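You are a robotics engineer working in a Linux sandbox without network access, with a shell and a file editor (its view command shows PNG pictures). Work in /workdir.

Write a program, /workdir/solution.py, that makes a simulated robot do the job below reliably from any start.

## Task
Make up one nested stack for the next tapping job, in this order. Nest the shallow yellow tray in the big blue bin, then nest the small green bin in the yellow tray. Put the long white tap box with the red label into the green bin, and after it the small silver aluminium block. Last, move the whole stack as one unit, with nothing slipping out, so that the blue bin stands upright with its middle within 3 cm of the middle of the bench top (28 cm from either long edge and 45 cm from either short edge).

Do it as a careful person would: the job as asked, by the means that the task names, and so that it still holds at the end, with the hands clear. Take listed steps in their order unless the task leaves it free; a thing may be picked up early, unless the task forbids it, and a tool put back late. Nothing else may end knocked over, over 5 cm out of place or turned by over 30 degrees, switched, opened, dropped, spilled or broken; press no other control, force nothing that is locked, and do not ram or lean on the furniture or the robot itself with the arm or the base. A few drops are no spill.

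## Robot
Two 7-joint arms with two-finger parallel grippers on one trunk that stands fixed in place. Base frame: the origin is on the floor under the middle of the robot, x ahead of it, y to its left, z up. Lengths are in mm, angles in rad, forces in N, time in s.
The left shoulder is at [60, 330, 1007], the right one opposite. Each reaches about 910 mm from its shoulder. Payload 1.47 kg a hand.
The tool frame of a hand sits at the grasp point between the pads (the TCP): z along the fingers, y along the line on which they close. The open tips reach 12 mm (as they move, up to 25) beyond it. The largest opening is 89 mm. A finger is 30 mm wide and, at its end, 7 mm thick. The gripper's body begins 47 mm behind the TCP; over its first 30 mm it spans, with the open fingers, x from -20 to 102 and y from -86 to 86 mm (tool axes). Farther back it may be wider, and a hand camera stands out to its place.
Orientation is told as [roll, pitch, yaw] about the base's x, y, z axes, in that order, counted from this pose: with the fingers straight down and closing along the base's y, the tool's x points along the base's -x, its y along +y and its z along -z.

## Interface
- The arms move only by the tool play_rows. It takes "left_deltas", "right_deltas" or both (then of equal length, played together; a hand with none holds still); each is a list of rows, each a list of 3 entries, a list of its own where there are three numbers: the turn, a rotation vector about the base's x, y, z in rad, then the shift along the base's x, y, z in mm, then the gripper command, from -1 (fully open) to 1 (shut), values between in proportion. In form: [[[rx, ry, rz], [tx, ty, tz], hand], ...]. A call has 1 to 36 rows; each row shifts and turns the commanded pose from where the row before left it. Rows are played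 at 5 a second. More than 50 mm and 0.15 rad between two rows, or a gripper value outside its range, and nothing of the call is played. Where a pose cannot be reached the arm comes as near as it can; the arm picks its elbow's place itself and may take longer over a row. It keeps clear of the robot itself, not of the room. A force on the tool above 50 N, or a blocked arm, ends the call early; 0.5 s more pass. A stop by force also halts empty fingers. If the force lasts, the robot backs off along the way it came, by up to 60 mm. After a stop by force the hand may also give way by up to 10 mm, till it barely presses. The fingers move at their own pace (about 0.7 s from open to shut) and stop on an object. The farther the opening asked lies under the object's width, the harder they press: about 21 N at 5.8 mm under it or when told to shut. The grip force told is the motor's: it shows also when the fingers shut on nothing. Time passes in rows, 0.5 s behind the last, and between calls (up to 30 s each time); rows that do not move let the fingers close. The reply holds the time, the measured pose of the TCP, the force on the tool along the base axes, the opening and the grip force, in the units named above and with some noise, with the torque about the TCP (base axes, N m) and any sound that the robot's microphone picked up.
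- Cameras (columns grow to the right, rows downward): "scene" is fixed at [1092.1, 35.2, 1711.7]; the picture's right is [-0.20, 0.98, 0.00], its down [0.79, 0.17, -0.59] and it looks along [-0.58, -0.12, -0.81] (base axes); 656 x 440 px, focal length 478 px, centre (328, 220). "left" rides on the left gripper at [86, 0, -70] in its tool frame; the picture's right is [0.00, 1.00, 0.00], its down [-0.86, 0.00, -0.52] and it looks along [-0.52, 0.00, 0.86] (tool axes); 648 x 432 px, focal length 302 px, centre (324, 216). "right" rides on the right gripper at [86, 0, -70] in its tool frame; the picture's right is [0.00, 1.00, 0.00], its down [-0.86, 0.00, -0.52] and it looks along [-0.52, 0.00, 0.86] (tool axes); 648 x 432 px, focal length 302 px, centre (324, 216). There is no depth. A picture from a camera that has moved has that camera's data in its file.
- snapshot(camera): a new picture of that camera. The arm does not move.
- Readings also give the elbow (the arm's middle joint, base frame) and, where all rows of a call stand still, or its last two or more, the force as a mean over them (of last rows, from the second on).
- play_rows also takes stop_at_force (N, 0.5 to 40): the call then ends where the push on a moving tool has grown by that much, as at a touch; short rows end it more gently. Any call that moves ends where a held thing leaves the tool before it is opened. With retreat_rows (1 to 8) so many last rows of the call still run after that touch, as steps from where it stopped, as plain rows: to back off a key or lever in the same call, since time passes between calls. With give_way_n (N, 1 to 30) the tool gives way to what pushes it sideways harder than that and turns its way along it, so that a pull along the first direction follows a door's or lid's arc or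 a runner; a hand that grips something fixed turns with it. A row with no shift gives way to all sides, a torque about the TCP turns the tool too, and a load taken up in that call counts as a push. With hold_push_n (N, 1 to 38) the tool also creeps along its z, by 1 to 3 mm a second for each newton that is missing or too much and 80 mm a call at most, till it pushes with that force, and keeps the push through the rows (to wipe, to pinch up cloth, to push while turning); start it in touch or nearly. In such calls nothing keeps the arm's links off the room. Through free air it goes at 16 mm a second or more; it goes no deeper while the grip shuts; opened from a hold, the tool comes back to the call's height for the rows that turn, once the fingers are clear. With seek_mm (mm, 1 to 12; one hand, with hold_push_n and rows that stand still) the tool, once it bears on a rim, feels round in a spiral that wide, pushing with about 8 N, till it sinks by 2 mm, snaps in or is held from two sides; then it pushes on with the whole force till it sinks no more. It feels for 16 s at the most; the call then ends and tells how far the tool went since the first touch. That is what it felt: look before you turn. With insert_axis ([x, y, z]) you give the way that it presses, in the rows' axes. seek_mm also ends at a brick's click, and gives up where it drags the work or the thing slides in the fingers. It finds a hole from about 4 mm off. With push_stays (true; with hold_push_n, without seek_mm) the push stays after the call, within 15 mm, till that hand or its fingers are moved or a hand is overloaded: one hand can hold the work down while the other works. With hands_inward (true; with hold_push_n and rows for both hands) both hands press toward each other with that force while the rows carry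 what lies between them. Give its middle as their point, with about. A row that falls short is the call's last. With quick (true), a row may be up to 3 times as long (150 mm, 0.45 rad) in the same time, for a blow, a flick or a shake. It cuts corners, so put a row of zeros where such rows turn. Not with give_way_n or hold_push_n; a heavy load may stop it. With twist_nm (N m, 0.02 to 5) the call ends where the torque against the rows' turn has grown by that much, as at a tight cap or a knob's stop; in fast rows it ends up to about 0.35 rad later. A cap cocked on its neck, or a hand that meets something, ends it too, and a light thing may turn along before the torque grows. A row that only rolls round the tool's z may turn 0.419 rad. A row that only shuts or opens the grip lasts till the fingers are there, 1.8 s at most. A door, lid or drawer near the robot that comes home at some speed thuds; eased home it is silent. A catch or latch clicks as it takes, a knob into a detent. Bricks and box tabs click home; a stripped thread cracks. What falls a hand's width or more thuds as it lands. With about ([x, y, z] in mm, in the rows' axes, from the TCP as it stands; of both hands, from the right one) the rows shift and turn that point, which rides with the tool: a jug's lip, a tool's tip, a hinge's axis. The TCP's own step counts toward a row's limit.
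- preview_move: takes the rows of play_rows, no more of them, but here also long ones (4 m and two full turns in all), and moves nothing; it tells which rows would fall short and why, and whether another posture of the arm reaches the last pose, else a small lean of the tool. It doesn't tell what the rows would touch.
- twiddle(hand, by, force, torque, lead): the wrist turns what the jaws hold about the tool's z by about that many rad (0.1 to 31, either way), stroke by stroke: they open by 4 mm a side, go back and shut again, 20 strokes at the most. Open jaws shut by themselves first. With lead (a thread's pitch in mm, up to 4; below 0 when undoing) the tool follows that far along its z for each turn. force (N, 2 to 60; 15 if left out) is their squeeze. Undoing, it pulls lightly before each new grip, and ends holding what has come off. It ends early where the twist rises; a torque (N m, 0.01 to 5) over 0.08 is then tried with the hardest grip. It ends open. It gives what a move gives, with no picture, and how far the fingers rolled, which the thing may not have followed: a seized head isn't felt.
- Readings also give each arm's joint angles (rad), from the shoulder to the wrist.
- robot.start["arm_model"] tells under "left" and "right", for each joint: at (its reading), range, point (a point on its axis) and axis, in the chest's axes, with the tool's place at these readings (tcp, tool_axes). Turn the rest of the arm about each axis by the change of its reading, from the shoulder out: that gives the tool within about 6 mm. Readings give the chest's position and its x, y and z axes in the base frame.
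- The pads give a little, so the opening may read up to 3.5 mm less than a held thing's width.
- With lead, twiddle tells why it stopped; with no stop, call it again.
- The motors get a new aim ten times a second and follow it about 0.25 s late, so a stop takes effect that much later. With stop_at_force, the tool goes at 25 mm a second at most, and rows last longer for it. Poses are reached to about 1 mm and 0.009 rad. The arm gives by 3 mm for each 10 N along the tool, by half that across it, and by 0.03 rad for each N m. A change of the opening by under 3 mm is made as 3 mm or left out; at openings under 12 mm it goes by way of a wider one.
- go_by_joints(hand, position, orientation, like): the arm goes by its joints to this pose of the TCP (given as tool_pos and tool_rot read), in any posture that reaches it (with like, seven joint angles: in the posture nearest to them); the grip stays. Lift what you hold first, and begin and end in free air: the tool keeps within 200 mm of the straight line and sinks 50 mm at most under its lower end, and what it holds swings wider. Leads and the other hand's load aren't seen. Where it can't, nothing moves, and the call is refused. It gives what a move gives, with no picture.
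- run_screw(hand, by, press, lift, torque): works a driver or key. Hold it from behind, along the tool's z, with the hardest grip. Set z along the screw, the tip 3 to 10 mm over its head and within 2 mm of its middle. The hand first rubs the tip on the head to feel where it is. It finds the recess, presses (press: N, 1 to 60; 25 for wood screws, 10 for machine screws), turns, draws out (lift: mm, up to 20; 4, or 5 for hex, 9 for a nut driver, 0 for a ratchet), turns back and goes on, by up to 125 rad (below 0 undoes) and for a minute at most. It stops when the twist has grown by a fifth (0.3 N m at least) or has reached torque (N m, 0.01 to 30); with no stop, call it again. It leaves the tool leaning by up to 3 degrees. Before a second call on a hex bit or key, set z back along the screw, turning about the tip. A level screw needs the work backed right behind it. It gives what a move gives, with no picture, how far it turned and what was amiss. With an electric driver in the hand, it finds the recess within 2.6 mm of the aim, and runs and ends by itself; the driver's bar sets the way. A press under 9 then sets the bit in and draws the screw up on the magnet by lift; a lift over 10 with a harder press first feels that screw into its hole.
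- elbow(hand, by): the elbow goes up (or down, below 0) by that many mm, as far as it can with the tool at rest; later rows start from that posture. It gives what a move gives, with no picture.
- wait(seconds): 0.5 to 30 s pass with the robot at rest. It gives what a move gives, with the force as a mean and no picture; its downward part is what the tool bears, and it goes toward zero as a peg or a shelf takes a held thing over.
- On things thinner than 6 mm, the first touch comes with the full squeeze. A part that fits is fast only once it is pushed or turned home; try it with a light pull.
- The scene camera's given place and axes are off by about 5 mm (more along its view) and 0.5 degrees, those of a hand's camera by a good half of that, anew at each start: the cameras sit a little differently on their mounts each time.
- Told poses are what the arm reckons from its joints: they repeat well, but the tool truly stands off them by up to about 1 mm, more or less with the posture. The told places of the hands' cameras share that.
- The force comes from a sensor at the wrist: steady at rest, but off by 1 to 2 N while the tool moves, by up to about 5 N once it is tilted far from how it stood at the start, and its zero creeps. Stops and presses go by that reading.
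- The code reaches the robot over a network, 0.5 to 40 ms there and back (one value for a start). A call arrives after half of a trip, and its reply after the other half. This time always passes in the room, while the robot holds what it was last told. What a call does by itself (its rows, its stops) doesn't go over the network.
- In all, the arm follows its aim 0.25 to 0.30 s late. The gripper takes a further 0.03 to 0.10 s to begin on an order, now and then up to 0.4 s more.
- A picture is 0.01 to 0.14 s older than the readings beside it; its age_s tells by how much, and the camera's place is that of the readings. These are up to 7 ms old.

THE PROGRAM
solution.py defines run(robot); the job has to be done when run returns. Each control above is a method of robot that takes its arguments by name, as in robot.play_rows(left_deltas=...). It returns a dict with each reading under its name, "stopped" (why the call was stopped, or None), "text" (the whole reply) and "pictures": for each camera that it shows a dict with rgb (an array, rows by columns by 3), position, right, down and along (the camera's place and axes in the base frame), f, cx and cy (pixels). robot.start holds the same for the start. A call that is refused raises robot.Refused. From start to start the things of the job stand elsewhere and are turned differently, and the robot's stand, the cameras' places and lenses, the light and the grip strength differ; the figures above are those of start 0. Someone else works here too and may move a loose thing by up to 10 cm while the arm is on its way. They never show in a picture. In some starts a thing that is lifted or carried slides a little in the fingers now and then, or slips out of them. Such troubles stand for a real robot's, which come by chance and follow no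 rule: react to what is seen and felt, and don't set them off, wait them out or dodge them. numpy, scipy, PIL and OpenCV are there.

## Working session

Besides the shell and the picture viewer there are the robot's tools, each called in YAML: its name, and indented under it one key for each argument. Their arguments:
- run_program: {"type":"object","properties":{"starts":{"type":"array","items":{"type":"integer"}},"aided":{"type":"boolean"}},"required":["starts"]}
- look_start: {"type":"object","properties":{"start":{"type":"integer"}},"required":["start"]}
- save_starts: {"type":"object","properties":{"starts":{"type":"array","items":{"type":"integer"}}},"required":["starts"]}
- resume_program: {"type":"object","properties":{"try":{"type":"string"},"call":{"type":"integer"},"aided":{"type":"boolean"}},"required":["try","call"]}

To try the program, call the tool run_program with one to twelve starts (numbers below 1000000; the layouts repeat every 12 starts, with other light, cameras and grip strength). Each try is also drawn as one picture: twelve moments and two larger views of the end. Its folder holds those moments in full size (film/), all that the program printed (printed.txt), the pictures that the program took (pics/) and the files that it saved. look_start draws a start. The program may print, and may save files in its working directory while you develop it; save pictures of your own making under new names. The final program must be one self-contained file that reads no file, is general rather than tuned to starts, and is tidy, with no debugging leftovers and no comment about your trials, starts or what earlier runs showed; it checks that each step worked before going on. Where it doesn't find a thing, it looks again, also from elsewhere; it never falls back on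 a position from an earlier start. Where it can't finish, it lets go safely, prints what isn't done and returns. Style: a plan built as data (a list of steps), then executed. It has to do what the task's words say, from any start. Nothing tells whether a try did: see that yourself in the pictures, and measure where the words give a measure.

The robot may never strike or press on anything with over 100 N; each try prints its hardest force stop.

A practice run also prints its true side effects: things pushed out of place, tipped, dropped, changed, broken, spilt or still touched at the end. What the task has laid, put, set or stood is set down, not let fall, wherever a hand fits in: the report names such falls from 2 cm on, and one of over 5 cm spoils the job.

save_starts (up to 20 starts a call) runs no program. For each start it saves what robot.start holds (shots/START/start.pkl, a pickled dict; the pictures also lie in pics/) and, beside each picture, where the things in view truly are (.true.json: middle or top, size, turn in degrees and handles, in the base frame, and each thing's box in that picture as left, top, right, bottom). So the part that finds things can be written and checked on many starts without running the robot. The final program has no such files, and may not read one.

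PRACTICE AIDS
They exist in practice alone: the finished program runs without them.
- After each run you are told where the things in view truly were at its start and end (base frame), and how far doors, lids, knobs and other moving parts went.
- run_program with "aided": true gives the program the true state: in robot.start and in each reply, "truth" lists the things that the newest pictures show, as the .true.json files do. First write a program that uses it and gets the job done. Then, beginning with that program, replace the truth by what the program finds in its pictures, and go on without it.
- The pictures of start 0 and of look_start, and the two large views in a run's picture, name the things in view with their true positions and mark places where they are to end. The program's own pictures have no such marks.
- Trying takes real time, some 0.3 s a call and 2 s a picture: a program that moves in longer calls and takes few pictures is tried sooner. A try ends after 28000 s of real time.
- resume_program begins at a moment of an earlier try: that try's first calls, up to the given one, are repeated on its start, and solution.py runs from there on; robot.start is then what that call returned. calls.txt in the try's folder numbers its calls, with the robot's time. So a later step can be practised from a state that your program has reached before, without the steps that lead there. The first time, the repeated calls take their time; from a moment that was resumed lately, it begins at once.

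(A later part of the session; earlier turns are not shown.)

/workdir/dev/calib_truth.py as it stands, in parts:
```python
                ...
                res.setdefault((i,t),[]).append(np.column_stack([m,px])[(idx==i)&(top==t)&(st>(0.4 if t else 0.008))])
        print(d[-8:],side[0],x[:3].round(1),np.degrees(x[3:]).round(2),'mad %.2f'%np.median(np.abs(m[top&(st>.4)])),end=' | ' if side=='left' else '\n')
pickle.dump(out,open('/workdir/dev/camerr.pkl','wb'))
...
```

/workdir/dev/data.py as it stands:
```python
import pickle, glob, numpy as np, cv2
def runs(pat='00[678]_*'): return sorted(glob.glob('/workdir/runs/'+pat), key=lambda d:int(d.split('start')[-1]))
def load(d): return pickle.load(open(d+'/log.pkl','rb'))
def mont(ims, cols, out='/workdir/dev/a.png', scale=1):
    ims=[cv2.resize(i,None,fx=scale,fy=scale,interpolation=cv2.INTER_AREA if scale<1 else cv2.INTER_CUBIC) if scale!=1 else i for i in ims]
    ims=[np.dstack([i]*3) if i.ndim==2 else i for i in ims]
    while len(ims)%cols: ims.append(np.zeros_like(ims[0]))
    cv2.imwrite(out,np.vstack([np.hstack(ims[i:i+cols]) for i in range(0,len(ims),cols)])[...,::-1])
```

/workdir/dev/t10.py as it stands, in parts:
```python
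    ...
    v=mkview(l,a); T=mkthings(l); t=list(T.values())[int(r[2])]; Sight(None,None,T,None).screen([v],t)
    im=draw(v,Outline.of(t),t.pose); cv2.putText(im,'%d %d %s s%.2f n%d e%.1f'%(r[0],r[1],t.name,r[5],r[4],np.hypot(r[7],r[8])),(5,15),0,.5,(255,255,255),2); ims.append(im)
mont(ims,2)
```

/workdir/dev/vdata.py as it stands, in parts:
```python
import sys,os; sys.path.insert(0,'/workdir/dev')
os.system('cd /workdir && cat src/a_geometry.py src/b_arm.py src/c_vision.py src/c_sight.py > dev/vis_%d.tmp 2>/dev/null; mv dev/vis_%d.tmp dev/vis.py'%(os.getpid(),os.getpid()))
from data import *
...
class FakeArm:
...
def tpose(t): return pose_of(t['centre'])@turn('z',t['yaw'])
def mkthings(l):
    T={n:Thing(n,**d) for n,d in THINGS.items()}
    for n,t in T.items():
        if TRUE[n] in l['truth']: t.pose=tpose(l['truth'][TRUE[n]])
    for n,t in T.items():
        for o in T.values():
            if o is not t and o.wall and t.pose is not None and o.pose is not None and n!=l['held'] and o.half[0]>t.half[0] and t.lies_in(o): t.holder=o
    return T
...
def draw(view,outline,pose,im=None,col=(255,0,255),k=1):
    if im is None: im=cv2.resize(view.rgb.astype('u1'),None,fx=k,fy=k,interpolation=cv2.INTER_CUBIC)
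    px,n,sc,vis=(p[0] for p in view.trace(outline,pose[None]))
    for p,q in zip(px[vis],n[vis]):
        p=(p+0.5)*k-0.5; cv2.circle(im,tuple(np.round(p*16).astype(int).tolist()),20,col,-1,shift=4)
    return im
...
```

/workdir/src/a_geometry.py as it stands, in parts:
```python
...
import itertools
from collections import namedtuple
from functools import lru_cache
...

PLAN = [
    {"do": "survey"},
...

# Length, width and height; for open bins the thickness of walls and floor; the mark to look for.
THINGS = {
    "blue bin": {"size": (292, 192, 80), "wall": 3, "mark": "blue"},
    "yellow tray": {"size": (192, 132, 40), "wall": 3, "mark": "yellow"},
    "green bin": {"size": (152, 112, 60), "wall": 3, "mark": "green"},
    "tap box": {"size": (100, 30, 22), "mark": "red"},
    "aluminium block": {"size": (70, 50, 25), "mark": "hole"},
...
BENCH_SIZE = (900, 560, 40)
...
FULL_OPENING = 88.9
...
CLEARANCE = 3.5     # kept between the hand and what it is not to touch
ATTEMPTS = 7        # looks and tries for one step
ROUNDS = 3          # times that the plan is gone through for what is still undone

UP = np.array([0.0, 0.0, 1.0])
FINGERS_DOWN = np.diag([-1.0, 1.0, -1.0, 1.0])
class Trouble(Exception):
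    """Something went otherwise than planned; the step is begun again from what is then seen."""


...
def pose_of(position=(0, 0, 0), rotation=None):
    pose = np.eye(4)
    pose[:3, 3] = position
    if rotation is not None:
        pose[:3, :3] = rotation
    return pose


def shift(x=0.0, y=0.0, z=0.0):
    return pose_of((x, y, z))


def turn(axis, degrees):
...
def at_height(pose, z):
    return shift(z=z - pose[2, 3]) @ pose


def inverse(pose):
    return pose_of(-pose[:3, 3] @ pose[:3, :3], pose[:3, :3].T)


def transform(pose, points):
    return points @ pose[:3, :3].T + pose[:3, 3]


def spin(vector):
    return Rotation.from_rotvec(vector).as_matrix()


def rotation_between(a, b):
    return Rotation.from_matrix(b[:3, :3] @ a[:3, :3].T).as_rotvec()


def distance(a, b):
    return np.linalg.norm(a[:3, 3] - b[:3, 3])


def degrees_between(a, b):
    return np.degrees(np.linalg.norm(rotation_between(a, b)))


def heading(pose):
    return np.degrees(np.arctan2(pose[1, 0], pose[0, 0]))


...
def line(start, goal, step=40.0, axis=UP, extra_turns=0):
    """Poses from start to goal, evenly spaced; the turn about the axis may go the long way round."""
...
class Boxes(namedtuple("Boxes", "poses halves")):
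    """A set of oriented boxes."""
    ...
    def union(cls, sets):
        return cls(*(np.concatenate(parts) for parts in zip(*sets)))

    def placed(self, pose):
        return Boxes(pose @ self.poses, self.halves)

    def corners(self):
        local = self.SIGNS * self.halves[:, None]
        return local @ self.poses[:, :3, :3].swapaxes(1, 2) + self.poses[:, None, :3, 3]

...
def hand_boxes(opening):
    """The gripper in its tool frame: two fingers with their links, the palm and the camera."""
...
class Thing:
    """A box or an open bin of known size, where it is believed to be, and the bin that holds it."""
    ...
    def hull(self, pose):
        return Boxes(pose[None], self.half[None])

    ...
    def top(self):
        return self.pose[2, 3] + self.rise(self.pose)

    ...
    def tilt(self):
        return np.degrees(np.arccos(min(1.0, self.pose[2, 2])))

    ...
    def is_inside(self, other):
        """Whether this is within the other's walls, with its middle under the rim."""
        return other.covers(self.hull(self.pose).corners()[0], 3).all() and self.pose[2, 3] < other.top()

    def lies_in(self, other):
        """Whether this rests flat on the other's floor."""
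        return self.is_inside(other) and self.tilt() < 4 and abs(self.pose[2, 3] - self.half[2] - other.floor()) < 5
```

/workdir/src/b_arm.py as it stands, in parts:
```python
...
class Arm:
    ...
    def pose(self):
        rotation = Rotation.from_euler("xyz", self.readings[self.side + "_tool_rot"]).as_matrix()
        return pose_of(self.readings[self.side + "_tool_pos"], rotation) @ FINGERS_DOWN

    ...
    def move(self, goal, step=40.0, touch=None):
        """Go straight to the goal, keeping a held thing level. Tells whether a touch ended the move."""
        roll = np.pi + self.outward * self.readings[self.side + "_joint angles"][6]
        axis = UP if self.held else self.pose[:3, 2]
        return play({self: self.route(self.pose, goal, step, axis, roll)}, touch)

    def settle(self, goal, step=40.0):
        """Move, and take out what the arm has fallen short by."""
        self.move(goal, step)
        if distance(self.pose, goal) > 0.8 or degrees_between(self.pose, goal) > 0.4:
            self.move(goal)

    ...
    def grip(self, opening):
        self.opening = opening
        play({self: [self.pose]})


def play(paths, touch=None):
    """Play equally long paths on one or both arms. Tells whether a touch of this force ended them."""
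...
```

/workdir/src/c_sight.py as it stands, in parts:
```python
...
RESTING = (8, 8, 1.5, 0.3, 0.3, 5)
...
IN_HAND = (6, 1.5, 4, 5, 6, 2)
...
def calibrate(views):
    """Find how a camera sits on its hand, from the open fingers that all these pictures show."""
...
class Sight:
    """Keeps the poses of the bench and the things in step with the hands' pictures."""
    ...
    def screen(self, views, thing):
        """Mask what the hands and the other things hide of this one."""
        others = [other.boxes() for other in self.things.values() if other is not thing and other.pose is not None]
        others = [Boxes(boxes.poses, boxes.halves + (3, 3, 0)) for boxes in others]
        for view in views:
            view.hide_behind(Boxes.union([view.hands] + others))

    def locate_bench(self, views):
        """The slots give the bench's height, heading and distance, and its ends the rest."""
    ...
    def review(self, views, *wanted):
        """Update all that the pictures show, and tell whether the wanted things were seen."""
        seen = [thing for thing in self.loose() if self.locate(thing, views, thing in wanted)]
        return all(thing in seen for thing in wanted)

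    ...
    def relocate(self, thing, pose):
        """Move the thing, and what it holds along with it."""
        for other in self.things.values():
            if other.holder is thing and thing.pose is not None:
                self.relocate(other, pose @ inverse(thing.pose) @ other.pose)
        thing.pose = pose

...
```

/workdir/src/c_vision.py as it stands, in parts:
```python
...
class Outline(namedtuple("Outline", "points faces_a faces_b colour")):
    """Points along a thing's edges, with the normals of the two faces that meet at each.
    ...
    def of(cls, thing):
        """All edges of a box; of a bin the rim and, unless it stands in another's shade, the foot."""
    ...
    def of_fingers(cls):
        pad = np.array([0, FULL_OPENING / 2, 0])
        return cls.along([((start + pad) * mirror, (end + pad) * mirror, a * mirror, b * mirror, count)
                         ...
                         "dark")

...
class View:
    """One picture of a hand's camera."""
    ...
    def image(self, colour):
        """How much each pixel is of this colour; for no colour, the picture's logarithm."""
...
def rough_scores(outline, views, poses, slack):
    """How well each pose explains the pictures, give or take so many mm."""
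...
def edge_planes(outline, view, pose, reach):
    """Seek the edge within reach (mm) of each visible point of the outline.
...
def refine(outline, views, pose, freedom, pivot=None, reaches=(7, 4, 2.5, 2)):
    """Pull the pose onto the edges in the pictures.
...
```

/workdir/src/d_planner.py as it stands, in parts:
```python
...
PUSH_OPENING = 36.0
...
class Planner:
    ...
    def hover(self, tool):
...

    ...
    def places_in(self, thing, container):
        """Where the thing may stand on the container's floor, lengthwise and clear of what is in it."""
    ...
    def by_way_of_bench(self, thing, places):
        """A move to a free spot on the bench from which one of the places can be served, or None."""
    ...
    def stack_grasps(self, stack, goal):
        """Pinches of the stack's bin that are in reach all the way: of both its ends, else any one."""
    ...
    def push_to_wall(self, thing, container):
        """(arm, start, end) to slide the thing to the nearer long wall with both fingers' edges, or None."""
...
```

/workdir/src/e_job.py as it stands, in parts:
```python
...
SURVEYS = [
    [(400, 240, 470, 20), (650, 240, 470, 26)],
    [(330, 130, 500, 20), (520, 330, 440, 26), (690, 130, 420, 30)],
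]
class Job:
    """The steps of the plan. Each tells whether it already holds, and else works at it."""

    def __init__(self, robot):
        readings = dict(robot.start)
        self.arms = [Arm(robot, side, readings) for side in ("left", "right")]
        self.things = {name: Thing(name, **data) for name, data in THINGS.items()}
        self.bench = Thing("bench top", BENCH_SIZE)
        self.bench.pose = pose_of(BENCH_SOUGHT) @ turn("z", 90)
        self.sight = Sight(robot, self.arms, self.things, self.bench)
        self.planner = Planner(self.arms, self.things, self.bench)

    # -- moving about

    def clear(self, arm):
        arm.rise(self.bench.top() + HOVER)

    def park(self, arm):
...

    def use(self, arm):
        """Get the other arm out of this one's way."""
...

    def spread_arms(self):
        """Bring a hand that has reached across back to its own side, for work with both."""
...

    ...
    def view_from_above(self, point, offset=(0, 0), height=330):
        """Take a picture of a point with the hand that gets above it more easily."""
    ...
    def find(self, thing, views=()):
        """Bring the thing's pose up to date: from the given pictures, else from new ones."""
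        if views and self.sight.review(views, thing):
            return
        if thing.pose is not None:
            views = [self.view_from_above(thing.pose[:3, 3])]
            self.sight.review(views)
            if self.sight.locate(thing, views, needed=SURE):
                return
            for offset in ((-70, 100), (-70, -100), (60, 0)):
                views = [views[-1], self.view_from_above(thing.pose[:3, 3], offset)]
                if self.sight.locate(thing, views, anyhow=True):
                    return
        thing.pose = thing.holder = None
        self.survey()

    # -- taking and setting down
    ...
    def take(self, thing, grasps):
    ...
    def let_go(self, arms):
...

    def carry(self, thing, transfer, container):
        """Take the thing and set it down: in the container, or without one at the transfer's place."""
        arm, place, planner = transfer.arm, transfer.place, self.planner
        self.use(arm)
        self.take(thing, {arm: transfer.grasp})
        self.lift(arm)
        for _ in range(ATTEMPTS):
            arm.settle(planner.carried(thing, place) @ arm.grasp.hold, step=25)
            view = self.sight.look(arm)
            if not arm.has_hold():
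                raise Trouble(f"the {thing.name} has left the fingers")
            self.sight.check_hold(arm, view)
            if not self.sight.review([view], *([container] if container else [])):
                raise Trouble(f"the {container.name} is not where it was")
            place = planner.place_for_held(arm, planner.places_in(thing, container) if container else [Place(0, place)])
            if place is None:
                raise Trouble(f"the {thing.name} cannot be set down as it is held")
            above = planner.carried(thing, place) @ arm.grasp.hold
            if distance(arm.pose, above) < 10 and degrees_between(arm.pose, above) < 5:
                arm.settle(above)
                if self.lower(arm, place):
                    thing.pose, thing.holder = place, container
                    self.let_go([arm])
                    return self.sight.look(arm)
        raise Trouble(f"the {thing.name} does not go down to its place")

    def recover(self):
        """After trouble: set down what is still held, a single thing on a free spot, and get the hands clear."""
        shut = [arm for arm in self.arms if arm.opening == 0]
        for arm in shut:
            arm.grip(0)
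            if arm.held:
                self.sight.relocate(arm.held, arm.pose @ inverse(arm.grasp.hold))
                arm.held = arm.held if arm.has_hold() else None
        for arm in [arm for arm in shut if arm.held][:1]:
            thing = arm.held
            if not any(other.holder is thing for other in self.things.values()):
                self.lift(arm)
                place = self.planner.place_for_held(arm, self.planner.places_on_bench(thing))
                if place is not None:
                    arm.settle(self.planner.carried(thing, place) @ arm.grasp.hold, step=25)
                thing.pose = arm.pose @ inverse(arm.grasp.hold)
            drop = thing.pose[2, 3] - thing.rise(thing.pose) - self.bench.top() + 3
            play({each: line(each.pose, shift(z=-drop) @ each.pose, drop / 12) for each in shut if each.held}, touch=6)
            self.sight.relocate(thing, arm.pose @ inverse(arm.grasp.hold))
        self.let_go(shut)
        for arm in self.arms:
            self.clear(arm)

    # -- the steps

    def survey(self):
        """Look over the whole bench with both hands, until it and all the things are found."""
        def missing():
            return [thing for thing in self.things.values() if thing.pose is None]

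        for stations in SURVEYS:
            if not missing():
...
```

```bash
cd /workdir && python - <<'E'
s=open('src/a_geometry.py').read()
a=s.index('PLAN = ['); b=s.index('# Length, width')
s=s[:a]+'''# A step names the Job's method that works at it, the one that tells whether it holds, and their things.
Step = namedtuple("Step", "goal action check things")
PLAN = [
    Step("find the bench and the things", "survey", "all_found", ()),
    Step("nest the yellow tray in the blue bin", "put", "is_in", ("yellow tray", "blue bin")),
    Step("nest the green bin in the yellow tray", "put", "is_in", ("green bin", "yellow tray")),
    Step("put the tap box into the green bin", "put", "is_in", ("tap box", "green bin")),
    Step("make room beside the tap box", "make_room", "leaves_room", ("tap box", "green bin", "aluminium block")),
    Step("put the block into the green bin", "put", "is_in", ("aluminium block", "green bin")),
    Step("move the stack to the middle of the bench", "centre", "is_centred", ("blue bin",)),
    Step("look the stack over", "inspect", "is_inspected", ("blue bin",)),
]

'''+s[b:]
s=s.replace('''ATTEMPTS = 7        # looks and tries for one step
ROUNDS = 3          # times that the plan is gone through for what is still undone
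''','''ATTEMPTS = 7        # tries at one step
''')
s=s.replace('''    """Something went otherwise than planned; the step is begun again from what is then seen."""
''','''    """Something went otherwise than planned; the doubted things are to be looked for again."""

    def __init__(self, message, *doubted):
        super().__init__(message)
        self.doubted = doubted
''')
s=s.replace("from collections import namedtuple","from collections import Counter, namedtuple")
open('src/a_geometry.py','w').write(s)

s=open('src/e_job.py').read()
s=s.replace('"""The steps of the plan. Each tells whether it already holds, and else works at it."""','"""Carries out the plan: it works at the first step that is not seen to hold, until all do."""')
s=s.replace('''self.bench)

    # -- moving''','''self.bench)
        self.inspected = False

    # -- moving''')
s=s.replace('''        """Bring the thing's pose up to date: from the given pictures, else from new ones."""
''','''        """Bring the thing's pose up to date, from the given pictures or new ones; else it counts as lost."""
''').replace('''        thing.pose = thing.holder = None
        self.survey()
''','''        thing.pose = thing.holder = None
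''')
s=s.replace('''raise Trouble(f"the {container.name} is not where it was")''','''raise Trouble(f"the {container.name} is not where it was", container)''')
s=s.replace('''            if not any(other.holder is thing for other in self.things.values()):
                self.lift''','''            if not self.contents(thing):
                self.lift''')
a=s.index('    # -- the steps')
s=s[:a]+'''    # -- what the steps check

    def contents(self, container):
        return [thing for thing in self.things.values() if thing.holder is container]

    def missing(self):
        return [thing for thing in self.things.values() if thing.pose is None]

    def off_centre(self, stack):
        return (self.bench.pose[:3, 3] - stack.pose[:3, 3]) * (1, 1, 0)

    def all_found(self):
        return not self.missing()

    def is_in(self, thing, container):
        """A thing is to lie flat on the bin's floor, unless it is inside and cannot be taken again."""
        if thing.lies_in(container) or not thing.is_inside(container):
            return thing.lies_in(container)
        if thing.wall:
            return bool(self.contents(thing))
        return not self.planner.transfer(thing, self.planner.places_in(thing, container))

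    def leaves_room(self, thing, container, newcomer):
        across = thing.hull(inverse(container.pose) @ thing.pose).corners()[0][:, 1]
        free = container.half[1] - container.wall + max(across.min(), -across.max())
        return newcomer.is_inside(container) or free > 2 * newcomer.half[1] + 19

    def is_centred(self, stack):
        return np.linalg.norm(self.off_centre(stack)) < 12

    def is_inspected(self, _stack):
        return self.inspected

    # -- what the steps do

    def survey(self):
        """Look over the whole bench with both hands, until it and all the things are found."""
        for stations in SURVEYS:
            self.spread_arms()
            views = []
            for (ahead, aside, height, lean), arm in itertools.product(stations, self.arms):
                eye = (ahead, self.bench.pose[1, 3] + aside * arm.outward, self.bench.top() + height)
                arm.opening = FULL_OPENING
                arm.move(pose_of(eye) @ turn("z", 180) @ FINGERS_DOWN @ turn("y", lean) @ pose_of(-arm.mount[:3, 3]))
                views.append(self.sight.look(arm))
            for arm in self.arms:
                calibrate([view for view in views if view.arm is arm])
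            if self.sight.locate_bench(views):
                self.sight.review(views, *self.missing())
                for thing in self.missing():
                    self.sight.locate(thing, views, anyhow=True)
            if self.all_found():
                return
        raise Trouble("not found: " + ", ".join(thing.name for thing in self.missing()))

    def put(self, thing, container):
        """Move the thing into the bin, or first to a free spot on the bench if no one grasp serves."""
        places = self.planner.places_in(thing, container)
        direct = self.planner.transfer(thing, places)
        transfer = direct or self.planner.by_way_of_bench(thing, places)
        if not transfer:
            raise Trouble(f"no grasp brings the {thing.name} into the {container.name}")
        self.find(thing, [self.carry(thing, transfer, container if direct else None)])

    def make_room(self, thing, container, _newcomer):
        """Slide the thing against the nearer long wall of its bin."""
        push = self.planner.push_to_wall(thing, container)
        if not push:
            raise Trouble(f"no hand gets beside the {thing.name}")
        arm, start, end = push
        self.use(arm)
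        arm.opening = PUSH_OPENING
        arm.settle(self.planner.hover(start))
        planned = container.pose
        if not self.sight.review([self.sight.look(arm)], container) or distance(planned, container.pose) > 6:
            raise Trouble(f"the {container.name} is not where it was", container)
        start, end = (container.pose @ inverse(planned) @ pose for pose in (start, end))
        arm.settle(at_height(start, container.top() + 45))
        if arm.move(start, step=10, touch=5):
            raise Trouble(f"the fingers met something beside the {thing.name}")
        arm.move(end, step=4, touch=8)
        arm.move(line(end, start, step=6)[0])
        self.clear(arm)
        arm.grip(FULL_OPENING)
        self.find(thing, [self.sight.look(arm)])

    def centre(self, stack):
        """Carry the stack just off the bench to its middle; if only one hand reaches, slide it there."""
        grasps = self.planner.stack_grasps(stack, pose_of(self.off_centre(stack)) @ stack.pose)
        if not grasps:
            raise Trouble(f"no hand reaches the {stack.name}")
        if len(grasps) == 2:
            self.spread_arms()
        else:
            self.use(*grasps)
        self.take(stack, grasps)
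        offset = self.off_centre(stack)
        ways = [(12 * UP, 4, None), (offset, 15, None), (-13 * UP, 3, 8)] if len(grasps) == 2 else [(offset, 8, None)]
        for way, step, touch in ways:
            play({arm: line(arm.pose, pose_of(way) @ arm.pose, step) for arm in grasps}, touch)
        self.sight.relocate(stack, pose_of(offset) @ stack.pose)
        self.let_go(grasps)
        self.find(stack, [self.sight.look(arm) for arm in grasps])

    def inspect(self, stack):
        """Look into the stack from above for every thing, save a bin that is hidden between two others."""
        views = [self.view_from_above(stack.pose[:3, 3])]
        for thing in self.things.values():
            if not (thing.holder and any(other.wall for other in self.contents(thing))):
                self.find(thing, views)
        self.inspected = True

    # -- carrying out the plan

    def things_of(self, step):
        return [self.things[name] for name in step.things]

    def undone(self):
        """The steps that are not seen to hold, in their order."""
        for step in PLAN:
            things = self.things_of(step)
            if any(thing.pose is None for thing in things) or not getattr(self, step.check)(*things):
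                yield step

    def regroup(self, doubted):
        """Get the hands empty and clear, and look for the doubted things again; tells whether that went."""
        for _ in range(3):
            try:
                self.recover()
                for thing in doubted:
                    self.find(thing)
                return True
            except Trouble as trouble:
                print(f"While getting clear: {trouble}")
        return False

    def work(self):
        tries = Counter()
        while (step := next(self.undone(), None)) and tries[step] < ATTEMPTS:
            tries[step] += 1
            self.inspected = False
            try:
                getattr(self, step.action)(*self.things_of(step))
            except Trouble as trouble:
                print(f"While trying to {step.goal}: {trouble}")
                if not self.regroup([*trouble.doubted, *self.things_of(step)[:1]]):
                    return

    def retire(self):
        try:
            self.recover()
            for arm in self.arms:
                self.park(arm)
        except Trouble as trouble:
            print(f"While getting clear: {trouble}")


def run(robot):
    job = Job(robot)
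    job.work()
    job.retire()
    undone = [step.goal for step in job.undone()]
    print("Not done: " + "; ".join(undone) if undone else "The stack is made up and stands in the middle of the bench.")
'''
open('src/e_job.py','w').write(s)
E
cat > dev/tail.py <<'E'

# ---- dev only
import time, traceback, pickle
TRUE={'blue bin':'parts bin','yellow tray':'nut tray','green bin':'pass bin','tap box':'tap box','aluminium block':'aluminium test block'}
LOG=[]; TRUTH={}; NOW=[]
_f=open('dev.txt','w')
def print(*a): _f.write(' '.join(str(x) for x in a)+'\n'); _f.flush()
_run=run; _carry=Job.carry; _believe=Sight.believe; _above=Job.view_from_above; _locate=Sight.locate; _hold=Sight.check_hold; _lb=Sight.locate_bench
def carry(self,thing,tr,container):
    T=thing.pose@tr.grasp.approach
    print('carry',thing.name,tr.arm.side,'cost %.1f'%tr.grasp.cost,'lean %.0f'%np.degrees(np.arccos(min(1,-T[2,2]))),'to',container and container.name,(inverse(container.pose)@tr.place if container else tr.place)[:2,3].round(),'t',tr.arm.readings['t'],'pic',len(LOG))
    return _carry(self,thing,tr,container)
Job.carry=carry
def above(self,point,*a,**k):
    print('  above',np.round(point),a,'pic',len(LOG)); return _above(self,point,*a,**k)
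Job.view_from_above=above
def look(self,arm):
    arm.readings.update(self.robot.wait(seconds=0.5))
    hands = Boxes.union([hand_boxes(round(each.width)).placed(each.pose) for each in self.arms])
    rep=self.robot.snapshot(camera=arm.side)
    now={t['name']:t for t in rep.get('truth',[])}; TRUTH.update(now); NOW[:]=now
    LOG.append(dict(side=arm.side,pic=rep['pictures'][arm.side],tool=arm.pose,width=arm.width,truth=dict(TRUTH),now=list(now),held=arm.held and arm.held.name,t=arm.readings['t'],mount=arm.mount,hands=tuple(hands),
        bel={n:(t.pose,t.half,t.holder and t.holder.name) for n,t in self.things.items()},bench=self.bench.pose,hold=arm.held and arm.grasp.hold))
    return View(rep['pictures'][arm.side],arm,hands)
Sight.look=look
def terr(thing,tag):
    if TRUE[thing.name] in NOW:
        t=TRUTH[TRUE[thing.name]]; e=thing.pose[:3,3]-t['centre']; a=(heading(thing.pose)-t['yaw']+90)%180-90
        if np.linalg.norm(e)>4 or abs(a)>2: print('   ERR',tag,thing.name,e.round(1),round(a,1),'tilt',t['tilt'],'pic',len(LOG)-1)
def believe(self,thing,pose):
    old=thing.pose; _believe(self,thing,pose); terr(thing,'')
    if old is not None and distance(old,thing.pose)>7: print('   moved',thing.name,old[:3,3].round(),'->',thing.pose[:3,3].round(),round(degrees_between(old,thing.pose)),'tilt %.0f'%thing.tilt(),'pic',len(LOG)-1)
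Sight.believe=believe
def locate(self,thing,views,wanted=True,**k):
    r=_locate(self,thing,views,wanted,**k)
    if wanted and not r: print('   MISS',thing.name,k,'pic',len(LOG)-1)
    return r
Sight.locate=locate
def hold(self,arm,view):
    old=arm.grasp.hold; _hold(self,arm,view); terr(arm.held,'held')
    d=inverse(old)[:3,3]-inverse(arm.grasp.hold)[:3,3]
    if old is arm.grasp.hold: print('   hold unseen',arm.held.name,'pic',len(LOG)-1)
    elif np.linalg.norm(d)>4 or degrees_between(old,arm.grasp.hold)>3: print('   hold',arm.held.name,d.round(1),np.degrees(rotation_between(inverse(old),inverse(arm.grasp.hold))).round(),'pic',len(LOG)-1)
Sight.check_hold=hold
def run(robot):
    t0=time.process_time()
    try: _run(robot)
    except Exception: print(traceback.format_exc())
    finally:
        pickle.dump(LOG,open('log.pkl','wb')); print('cpu %.0f'%(time.process_time()-t0),'pics',len(LOG))
E
cat > dev/build.sh <<'E'
#!/bin/sh
cd /workdir
cat src/a_geometry.py src/b_arm.py src/c_vision.py src/c_sight.py src/d_planner.py src/e_job.py > solution.py
for f in "$@"; do cat dev/$f.py >> solution.py; done
python -m pyflakes solution.py 2>/dev/null; python -m py_compile solution.py
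E
chmod +x dev/build.sh; dev/build.sh tail; cat dev/pr.sh; python --version
```

```text
#!/bin/bash
# print the logs of the newest N runs
for d in $(ls -d /workdir/runs/* | sort -t/ -k4 -n | tail -$1); do echo "== $(basename $d)"; cut -c1-${2:-170} $d/dev.txt | grep -v "${3:-zzzz}"; done
Python 3.13.15
```

run_program:
  starts: [0,1]
  aided: true

```text
start 0: the program ran to its end; ended at 244 s after 161 calls; force stops 0; side effects: none; picture: runs/009_start0/film.png
truly, at the start (base frame, mm): nut tray middle [673.0, -171.0, 796.0], turned 73.0 degrees; parts bin middle [444.0, 248.0, 816.0], turned 90.0 degrees; pass bin middle [400.0, -140.0, 806.0], turned 90.0 degrees; yellow nut tray top [673.0, -171.0, 780.0], turned 73.0 degrees; tap box middle [262.0, -84.0, 787.0], turned 133.0 degrees; aluminium test block middle [676.0, -4.0, 788.0], turned 132.0 degrees; first spare bench top top [490.0, -110.0, 776.0], turned 90.0 degrees; tape measure middle [280.0, -490.0, 809.0], turned 0.0 degrees
truly, at the end (base frame, mm): nut tray middle [491.0, -96.0, 799.0], turned 90.0 degrees; parts bin middle [490.0, -107.0, 816.0], turned 90.0 degrees; pass bin middle [491.0, -95.0, 812.0], turned 89.0 degrees; yellow nut tray top [491.0, -96.0, 783.0], turned 90.0 degrees; tap box middle [529.0, -96.0, 796.0], turned -91.0 degrees; aluminium test block middle [474.0, -96.0, 797.0], turned 89.0 degrees; first spare bench top top [490.0, -110.0, 776.0], turned 90.0 degrees; tape measure middle [280.0, -490.0, 809.0], turned 0.0 degrees
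truly, parts that move: first spare bench left drawer slides from 0 (shut) to 380 (open) mm: 0 at the start, 0 to 0 on the way, 0 at the end; first spare bench right drawer slides from 0 (shut) to 380 (open) mm: 0 at the start, 0 to 0 on the way, 0 at the end; first spare bench left door latch turns from 0 (shut) to 90 (open) degrees: 0 at the start, 0 to 0 on the way, 0 at the end; first spare bench right door latch turns from 0 (shut) to 90 (open) degrees: 0 at the start, 0 to 0 on the way, 0 at the end

start 1: the program ran to its end; ended at 263 s after 182 calls; force stops 0; side effects: none; picture: runs/009_start1/film.png
truly, at the start (base frame, mm): nut tray middle [658.0, -247.0, 796.0], turned 70.0 degrees; parts bin middle [490.0, 138.0, 816.0], turned 90.0 degrees; pass bin middle [456.0, -141.0, 806.0], turned 0.0 degrees; yellow nut tray top [658.0, -247.0, 780.0], turned 70.0 degrees; tap box middle [343.0, 33.0, 787.0], turned -118.0 degrees; aluminium test block middle [690.0, 193.0, 788.0], turned 176.0 degrees; first spare bench top top [540.0, -160.0, 776.0], turned 90.0 degrees; tape measure middle [330.0, -540.0, 809.0], turned 0.0 degrees
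truly, at the end (base frame, mm): nut tray middle [494.0, 138.0, 799.0], turned 90.0 degrees; parts bin middle [490.0, 138.0, 816.0], turned 90.0 degrees; pass bin middle [380.0, -195.0, 806.0], turned 91.0 degrees; yellow nut tray top [494.0, 138.0, 783.0], turned 90.0 degrees; tap box middle [343.0, 33.0, 787.0], turned -118.0 degrees; aluminium test block middle [690.0, 193.0, 788.0], turned 176.0 degrees; first spare bench top top [540.0, -160.0, 776.0], turned 90.0 degrees; tape measure middle [330.0, -540.0, 809.0], turned 0.0 degrees
truly, parts that move: first spare bench left drawer slides from 0 (shut) to 380 (open) mm: 0 at the start, 0 to 0 on the way, 0 at the end; first spare bench right drawer slides from 0 (shut) to 380 (open) mm: 0 at the start, 0 to 0 on the way, 0 at the end
```

```bash
cd /workdir && dev/pr.sh 2
```

```text
== 009_start0
carry yellow tray right cost 1.6 lean 0 to blue bin [10.  0.] t 21.1 pic 4
carry green bin right cost 1.2 lean 0 to yellow tray [0. 0.] t 59.9 pic 8
   ERR  tap box [-3.   2.9  0.7] -0.1 tilt 0 pic 9
   ERR  tap box [-4.4 -1.4  0.7] 0.4 tilt 0 pic 10
carry tap box left cost 0.0 lean 0 to green bin [ 0. -6.] t 88.1 pic 12
   ERR  blue bin [0.7 4.1 0.7] -0.1 tilt 0 pic 14
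   ERR  tap box [16.5 56.9  0.7] -0.1 tilt 0 pic 17
   moved tap box [454. 260. 797.] -> [499. 316. 797.] 0 tilt 0 pic 17
carry tap box left cost 5.3 lean 12 to green bin [ 0. -4.] t 143.8 pic 18
   ERR  blue bin [0.6 4.7 0.7] 0.2 tilt 0 pic 18
   ERR  tap box [ 1.9 41.2  0.7] -4.1 tilt 0 pic 18
   moved tap box [499. 321. 797.] -> [485. 300. 797.] 5 tilt 0 pic 18
While trying to put the tap box into the green bin: the tap box has moved
  above [485. 300. 797.] () pic 19
   moved tap box [485. 296. 797.] -> [483. 259. 797.] 5 tilt 0 pic 19
carry aluminium block right cost 1.0 lean 10 to green bin [ 0. 16.] t 151.2 pic 20
  above [ 489. -108.  817.] () pic 30
The stack is made up and stands in the middle of the bench.
cpu 10 pics 31
== 009_start1
   ERR  blue bin [0.4 4.5 3.5] -0.0 tilt 0 pic 3
   ERR  yellow tray [0.2 4.3 3.5] -0.6 tilt 0 pic 3
   ERR  green bin [-1.1  4.5  3.5] 0.2 tilt 0 pic 3
   ERR  tap box [0.2 3.8 3.5] 0.5 tilt 0 pic 3
   ERR  aluminium block [-1.3  2.4  4. ] 1.4 tilt 0 pic 3
carry yellow tray right cost 1.6 lean 0 to blue bin [10. -0.] t 20.8 pic 4
   ERR  yellow tray [5.2 0.9 3.5] -0.1 tilt 0 pic 4
   ERR  green bin [1.  3.  3.5] 0.2 tilt 0 pic 4
   ERR  yellow tray [4.7 1.5 3.5] -0.3 tilt 0 pic 5
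   ERR  green bin [0.4 3.  3.5] 0.4 tilt 0 pic 5
   ERR held yellow tray [-2.8  1.  -5.6] -0.3 tilt 1 pic 6
   hold yellow tray [  5.7   0.1 -10.5] [ -0. -36.   0.] pic 6
   ERR  blue bin [-0.6  2.3  3.5] -0.3 tilt 0 pic 6
   ERR  green bin [2.4 0.8 3.5] -0.2 tilt 0 pic 6
   ERR held yellow tray [ 1.8  0.7 -6.7] -0.4 tilt 36 pic 7
   ERR  blue bin [0.9 1.6 3.5] 0.1 tilt 0 pic 7
   ERR  aluminium block [1.2 4.  4. ] 0.1 tilt 0 pic 7
   ERR held yellow tray [ 2.1  0.3 -7.1] 0.1 tilt 36 pic 8
   ERR  blue bin [1.1 1.7 3.5] 0.1 tilt 0 pic 8
   ERR  aluminium block [1.3 4.  4. ] -0.1 tilt 0 pic 8
   ERR held yellow tray [ 1.3  0.4 -8.2] 0.2 tilt 34 pic 9
   ERR  blue bin [1.  1.8 3.5] 0.0 tilt 0 pic 9
   ERR  aluminium block [1.3 4.  4. ] -0.2 tilt 0 pic 9
   ERR held yellow tray [ 1.4  0.1 -7.8] -0.3 tilt 34 pic 10
   ERR  blue bin [1.2 1.6 3.5] 0.1 tilt 0 pic 10
   ERR  aluminium block [1.3 3.8 4. ] -0.2 tilt 0 pic 10
   ERR held yellow tray [ 1.3  0.9 -9. ] 0.3 tilt 33 pic 11
   ERR  blue bin [0.8 2.2 3.5] 0.2 tilt 0 pic 11
   ERR  aluminium block [0.8 4.3 4. ] -0.1 tilt 0 pic 11
   ERR held yellow tray [ 13.5  -1.1 -19.2] -1.2 tilt 33 pic 12
   hold yellow tray [ -3.2  -1.7 -15.9] [ -3. -18.  -0.] pic 12
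   ERR  aluminium block [1.  3.6 4. ] -0.1 tilt 0 pic 12
While trying to nest the yellow tray in the blue bin: the yellow tray cannot be set down as it is held
  above [ 680. -189.  830.] () pic 13
   ERR  blue bin [0.9 3.3 3.5] 0.8 tilt 0 pic 13
   ERR  yellow tray [2.2 3.  3.5] 0.1 tilt 0 pic 13
   moved yellow tray [ 680. -189.  830.] -> [ 687. -188.  800.] 1 tilt 0 pic 13
   ERR  green bin [-0.9  2.7  3.5] -0.2 tilt 0 pic 13
   ERR  yellow tray [2.1 3.  3.5] 0.1 tilt 0 pic 13
carry yellow tray right cost 1.6 lean 0 to blue bin [10.  0.] t 112.8 pic 14
   ERR  blue bin [1.2 6.5 3.5] -0.0 tilt 0 pic 14
   ERR  yellow tray [4.3 2.6 3.5] 0.1 tilt 0 pic 14
   ERR  green bin [-0.5  5.2  3.5] 0.2 tilt 0 pic 14
   ERR  yellow tray [2.5 3.  3.5] -0.2 tilt 0 pic 15
   ERR held yellow tray [ 0.5  2.  -5.1] -0.2 tilt 1 pic 16
   hold yellow tray [  2.4   1.2 -10.5] [ 1. -9.  0.] pic 16
   ERR  blue bin [-1.   2.3  3.5] -0.1 tilt 0 pic 16
   ERR  green bin [2.4 0.9 3.5] -0.3 tilt 0 pic 16
   ERR held yellow tray [ 1.5  1.3 -4.9] -0.3 tilt 9 pic 17
   ERR  blue bin [3.1 2.  3.5] 0.0 tilt 0 pic 17
   ERR  blue bin [2.7 2.3 3.5] 0.2 tilt 0 pic 18
   ERR  yellow tray [2.  4.  3.5] -0.3 tilt 0 pic 18
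carry green bin left cost 1.2 lean 0 to yellow tray [0. 0.] t 143.0 pic 19
   MISS green bin {} pic 19
While trying to nest the green bin in the yellow tray: the green bin is not where it was
  above [ 458. -141.  810.] () pic 20
   MISS green bin {'needed': 0.76} pic 20
  above [ 458. -141.  810.] ((-70, 100),) pic 21
carry green bin left cost 1.2 lean 0 to yellow tray [0. 0.] t 159.5 pic 22
   MISS green bin {} pic 22
While trying to nest the green bin in the yellow tray: the green bin is not where it was
  above [ 457. -140.  810.] () pic 23
   MISS green bin {'needed': 0.76} pic 23
  above [ 457. -140.  810.] ((-70, 100),) pic 24
carry green bin left cost 1.2 lean 0 to yellow tray [0. 0.] t 175.2 pic 25
   MISS green bin {} pic 25
   ERR  tap box [ 1.4 -3.4  3.5] 0.7 tilt 0 pic 25
   moved tap box [343.  37. 791.] -> [344.  30. 791.] 0 tilt 0 pic 25
While trying to nest the green bin in the yellow tray: the green bin is not where it was
  above [ 458. -142.  810.] () pic 26
   ERR  tap box [ 3.  -2.1  3.5] 0.2 tilt 0 pic 26
   MISS green bin {'needed': 0.76} pic 26
  above [ 458. -142.  810.] ((-70, 100),) pic 27
carry green bin left cost 1.2 lean 0 to yellow tray [0. 0.] t 183.6 pic 28
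   MISS green bin {} pic 28
   ERR  tap box [ 2.  -4.2  3.5] 1.0 tilt 0 pic 28
While trying to nest the green bin in the yellow tray: the green bin is not where it was
  above [ 458. -142.  810.] () pic 29
   ERR  blue bin [9.  0.2 3.5] 0.2 tilt 0 pic 29
   MISS green bin {'needed': 0.76} pic 29
  above [ 458. -142.  810.] ((-70, 100),) pic 30
carry green bin left cost 1.2 lean 0 to yellow tray [0. 0.] t 193.6 pic 31
   MISS green bin {} pic 31
   ERR  tap box [ 2.  -4.6  3.5] 1.5 tilt 0 pic 31
While trying to nest the green bin in the yellow tray: the green bin is not where it was
  above [ 457. -142.  810.] () pic 32
   ERR  blue bin [ 9.5 -0.   3.5] -0.1 tilt 0 pic 32
   MISS green bin {'needed': 0.76} pic 32
  above [ 457. -142.  810.] ((-70, 100),) pic 33
carry green bin left cost 1.2 lean 0 to yellow tray [0. 0.] t 203.1 pic 34
   MISS green bin {} pic 34
   ERR  tap box [ 1.4 -4.8  3.5] 1.5 tilt 0 pic 34
While trying to nest the green bin in the yellow tray: the green bin is not where it was
  above [ 457. -141.  810.] () pic 35
   ERR  green bin [1.7 1.3 3.5] 0.4 tilt 0 pic 35
   ERR  green bin [1.7 1.3 3.5] 0.5 tilt 0 pic 35
carry green bin left cost 1.2 lean 0 to yellow tray [0. 0.] t 216.1 pic 36
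   ERR  green bin [ 1.6 -1.9  3.5] -0.5 tilt 0 pic 36
   ERR  tap box [ 1.7 -5.4  3.5] 1.7 tilt 0 pic 37
   MISS yellow tray {} pic 38
While trying to nest the green bin in the yellow tray: the yellow tray is not where it was
  above [503. 140. 803.] () pic 39
   MISS yellow tray {'needed': 0.76} pic 39
  above [503. 140. 803.] ((-70, 100),) pic 40
   ERR  yellow tray [-0.9  1.9  3.5] 0.2 tilt 0 pic 40
   moved yellow tray [503. 140. 803.] -> [493. 140. 803.] 1 tilt 0 pic 40
  above [ 379. -195.  809.] () pic 41
   ERR  blue bin [8.6 1.3 3.5] -0.4 tilt 0 pic 41
Not done: nest the green bin in the yellow tray; put the tap box into the green bin; make room beside the tap box; put the block into the green bin; move the stack to the
cpu 30 pics 42
```

```bash
cd /workdir/dev && cat > show.py <<'E'
# show.py run:pic:thing[:t|b] ...   draws the outline at the true (t) or believed (b) pose
from vdata import *
import vdata
def state(l):
    T={n:Thing(n,**d) for n,d in THINGS.items()}
    for n,(p,h,ho) in l['bel'].items(): T[n].pose=p; T[n].half=h; T[n].holder=ho and T[ho]
    a=FakeArm(l['side']); a.mount=l['mount']; a.pose=l['tool']
    if l['held']: a.held=T[l['held']]; a.held.pose=l['tool']@inverse(l['hold']); a.grasp=namedtuple('G','hold')(l['hold'])
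    b=Thing('b',BENCH_SIZE); b.pose=l['bench']
    return View(l['pic'],a,Boxes(*l['hands'])),T,Sight(None,[a],T,b)
def getlog(r,c={}):
    if r not in c: c[r]=load(sorted(glob.glob('/workdir/runs/'+r))[-1])
    return c[r]
if __name__=='__main__':
    ims=[]
    for arg in sys.argv[1:]:
        r,i,n,*m=arg.split(':'); m=m[0] if m else 'b'; L=getlog(r); l=L[int(i)]; v,T,S=state(l)
        t=next(t for k,t in T.items() if k.startswith(n))
        if 'n' in m: t.pose,t.half,_=L[int(i)+1]['bel'][t.name]
        if 't' in m: t.pose=tpose(l['truth'][TRUE[t.name]])
        S.screen([v],t); o=Outline.of(t); im=None
        if 'c' in m: im=(np.dstack([v.image(t.mark)]*3)*255).astype('u1')
        if t.pose is None: ims.append(v.rgb.astype('u1')); continue
        f=refine(o,[v],t.pose,IN_HAND if l['held']==t.name else RESTING,v.tool if l['held']==t.name else None)
        im=draw(v,o,t.pose,im); cv2.putText(im,'%s s%.2f n%d'%(arg,f.support,f.seen),(5,15),0,.5,(255,255,255),2); ims.append(im)
    mont(ims,2)
E
python show.py 009*t1:6:y:t 009*t1:6:y:tc 009*t1:19:g:t 009*t1:19:g:tc 009*t1:38:y:t 009*t0:17:t:b
```

```text
(no output)
```

View /workdir/dev/a.png

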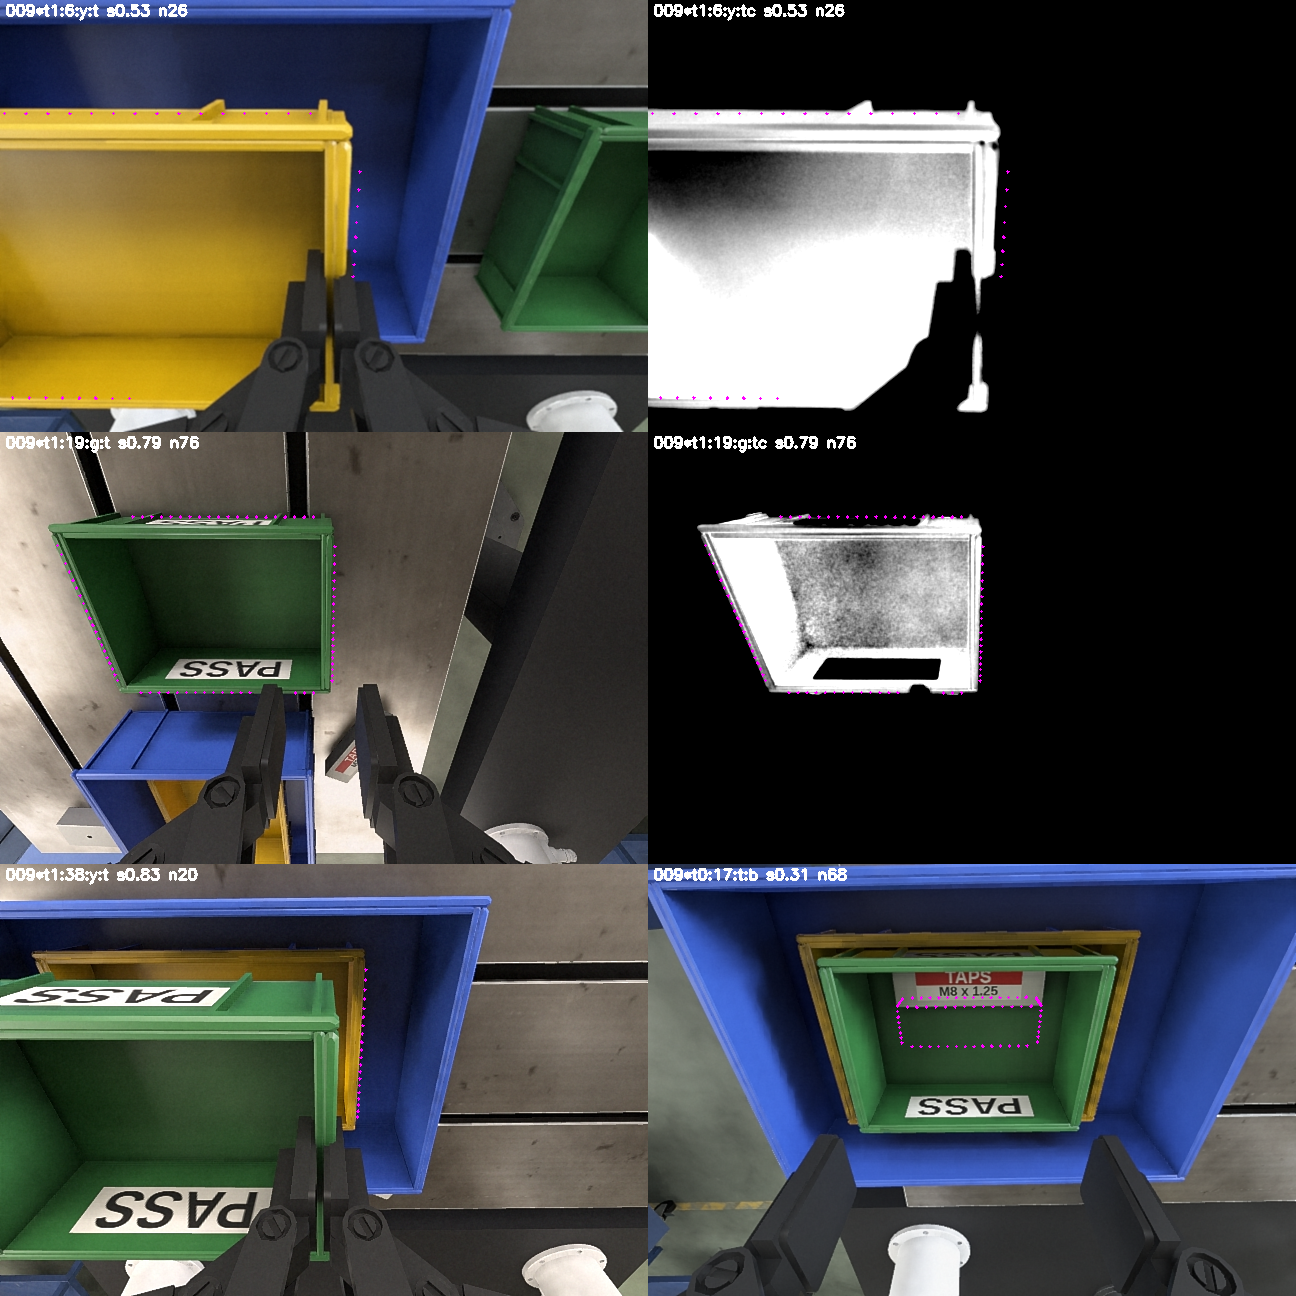

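```bash
cd /workdir/dev && cat > calib2.py <<'E'
from show import *
def vec(E): return np.r_[E[:3,3],np.degrees(Rotation.from_matrix(E[:3,:3]).as_rotvec())]
for r in sys.argv[1:]:
    L=getlog(r)
    for side in ('left','right'):
        items=[]
        for l in L:
            if l['side']!=side or l['held']: continue
            v,_,_=state(l); v.arm.mount=[k for k in L if k['side']==side][-1]['mount']; M0=v.arm.mount.copy(); T=mkthings(l); S=Sight(None,[],T,None)
            for n in ('blue bin','yellow tray','green bin'):
                if TRUE[n] in l['now']: S.screen([v],T[n]); items.append((v,T,n,v.nearest))
        E=np.eye(4); x=np.zeros(6)
        for reach in (9,6,4,2.5,2):
            rows=[]
            for v,T,n,near in items:
                v.arm.mount=M0@E; v.nearest=near
                p,pl,st,px=edge_planes(Outline.of(T[n]),v,T[n].pose,reach)
                if len(p): rows.append((transform(inverse(v.tool@M0)@T[n].pose,p),(pl@v.camera)[:,:3],st*np.where(p[:,2]>0,1,0.02),px,p[:,2]>0))
            X,G,st,px,top=(np.concatenate(a) for a in zip(*rows)); noise=0.6+0.9*px
            for it in range(5):
                Y=transform(inverse(E),X); m=(G*Y).sum(1)
                J=-np.column_stack([G,np.cross(Y,G)]); w=st/noise**2/(1+(m/(0.4*reach*noise))**2)**2*0.1
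                S=np.diag(1/np.array([3,3,3,.007,.007,.007])**2)
                x-=np.linalg.solve(J.T@(w[:,None]*J)+S,J.T@(w*m)+S@x); E=pose_of(x[:3],spin(x[3:]))
        first=[k for k in L if k['side']==side][0]['mount']
        print(r,side,'left over',vec(E).round(2),'mad %.2f'%np.median(np.abs(m[top&(st>.4)])),'calib',vec(inverse(first)@M0).round(2),'told',vec(inverse(MOUNT)@first).round(2))
E
python calib2.py '009*t0' '009*t1'; python - <<'E'
from show import *
L=getlog('009*t1')
for i in (3,4,5,6,16):
    l=L[i]; print(i,l['tool'][:3,3],np.degrees(Rotation.from_matrix((l['tool']@FINGERS_DOWN)[:3,:3]).as_euler('xyz')).round(1),l['truth']['nut tray'],l['bench'][:3,3])
E
```

```text
009*t0 left left over [-0.59  0.1  -0.26  0.    0.11 -0.11] mad 0.42 calib [ 1.84  0.21 -0.28 -0.   -0.   -0.  ] told [-0.13 -0.45 -0.04  0.   -0.09 -0.  ]
009*t0 right left over [ 0.37  0.02 -0.47  0.31  0.01  0.03] mad 0.42 calib [ 1.88 -2.74  7.5  -0.   -0.   -0.  ] told [ 0.8  -0.2  -0.82  0.02 -0.08 -0.04]
009*t1 left left over [ 0.41  0.32 -1.32  0.15  0.2   0.  ] mad 0.38 calib [ 1.82 -1.04 -2.8   0.   -0.    0.  ] told [ 0.   -0.48  0.14  0.05 -0.11 -0.03]
009*t1 right left over [ 2.46  0.17  5.38 -0.1   0.06 -0.02] mad 0.52 calib [-4.09 -0.9  -7.07 -0.   -0.    0.  ] told [-0.1  -0.39 -0.71  0.07 -0.08 -0.08]
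3 [ 602.4 -340.  1144.4] [   0.    25.7 -179.7] {'name': 'nut tray', 'centre': [658.0, -247.0, 796.0], 'size': [192.0, 132.0, 40.0], 'yaw': 70.0, 'tilt': 0, 'foot_top_z': [776.0, 816.0]} [ 550. -100.  755.]
4 [ 625.2 -330.4  944.7] [  0.   -0.1 159.3] {'name': 'nut tray', 'centre': [658.0, -247.0, 796.0], 'size': [192.0, 132.0, 40.0], 'yaw': 70.0, 'tilt': 0, 'foot_top_z': [776.0, 816.0]} [ 539.99474276 -157.30453677  759.52977132]
5 [ 631.7 -334.8  856.6] [ -0.1   0.  159.8] {'name': 'nut tray', 'centre': [658.0, -247.0, 796.0], 'size': [192.0, 132.0, 40.0], 'yaw': 70.0, 'tilt': 0, 'foot_top_z': [776.0, 816.0]} [ 539.99474276 -157.30453677  759.52977132]
6 [490.7  57.2 921.7] [ -0.2   0.1 179.9] {'name': 'nut tray', 'centre': [488.0, 151.0, 893.0], 'size': [192.0, 132.0, 40.0], 'yaw': 90.0, 'tilt': 1, 'foot_top_z': [872.0, 914.0]} [ 539.99474276 -157.30453677  759.52977132]
16 [492.3  57.3 922.5] [   0.     0.  -179.1] {'name': 'nut tray', 'centre': [488.0, 151.0, 893.0], 'size': [192.0, 132.0, 40.0], 'yaw': 91.0, 'tilt': 1, 'foot_top_z': [872.0, 914.0]} [ 539.99474276 -157.30453677  759.52977132]
```

```bash
cd /workdir/dev && cat > t11.py <<'E'
from show import *
import copy
L=getlog('009*t1'); ims=[]
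V=[state(l)[0] for l in L[:4] if l['side']=='right']
v=V[0]; v.rgb=np.max([u.rgb for u in V],0); o=Outline.of_fingers()
M0=[k for k in L if k['side']=='right'][-1]['mount']
for M in (M0,M0@shift(2.46,.17,5.38)):
    v.arm.mount=M; im=draw(v,o,v.tool,k=2); ims.append(im[500:,:])
    print(rough_scores(o,[v],v.tool[None],0.7), refine(o,[v],v.tool,(2, 2, 3, 0.15, 0.15, 0.15), v.camera, reaches=(1.2, 0.8))[1:])
mont(ims,1)
E
python t11.py
```

```text
[-3.158805] (np.float32(45.580467), 84, np.float64(1.8196258237808038))
[-13.7199545] (np.float32(46.965393), 84, np.float64(1.6700835398986238))
```

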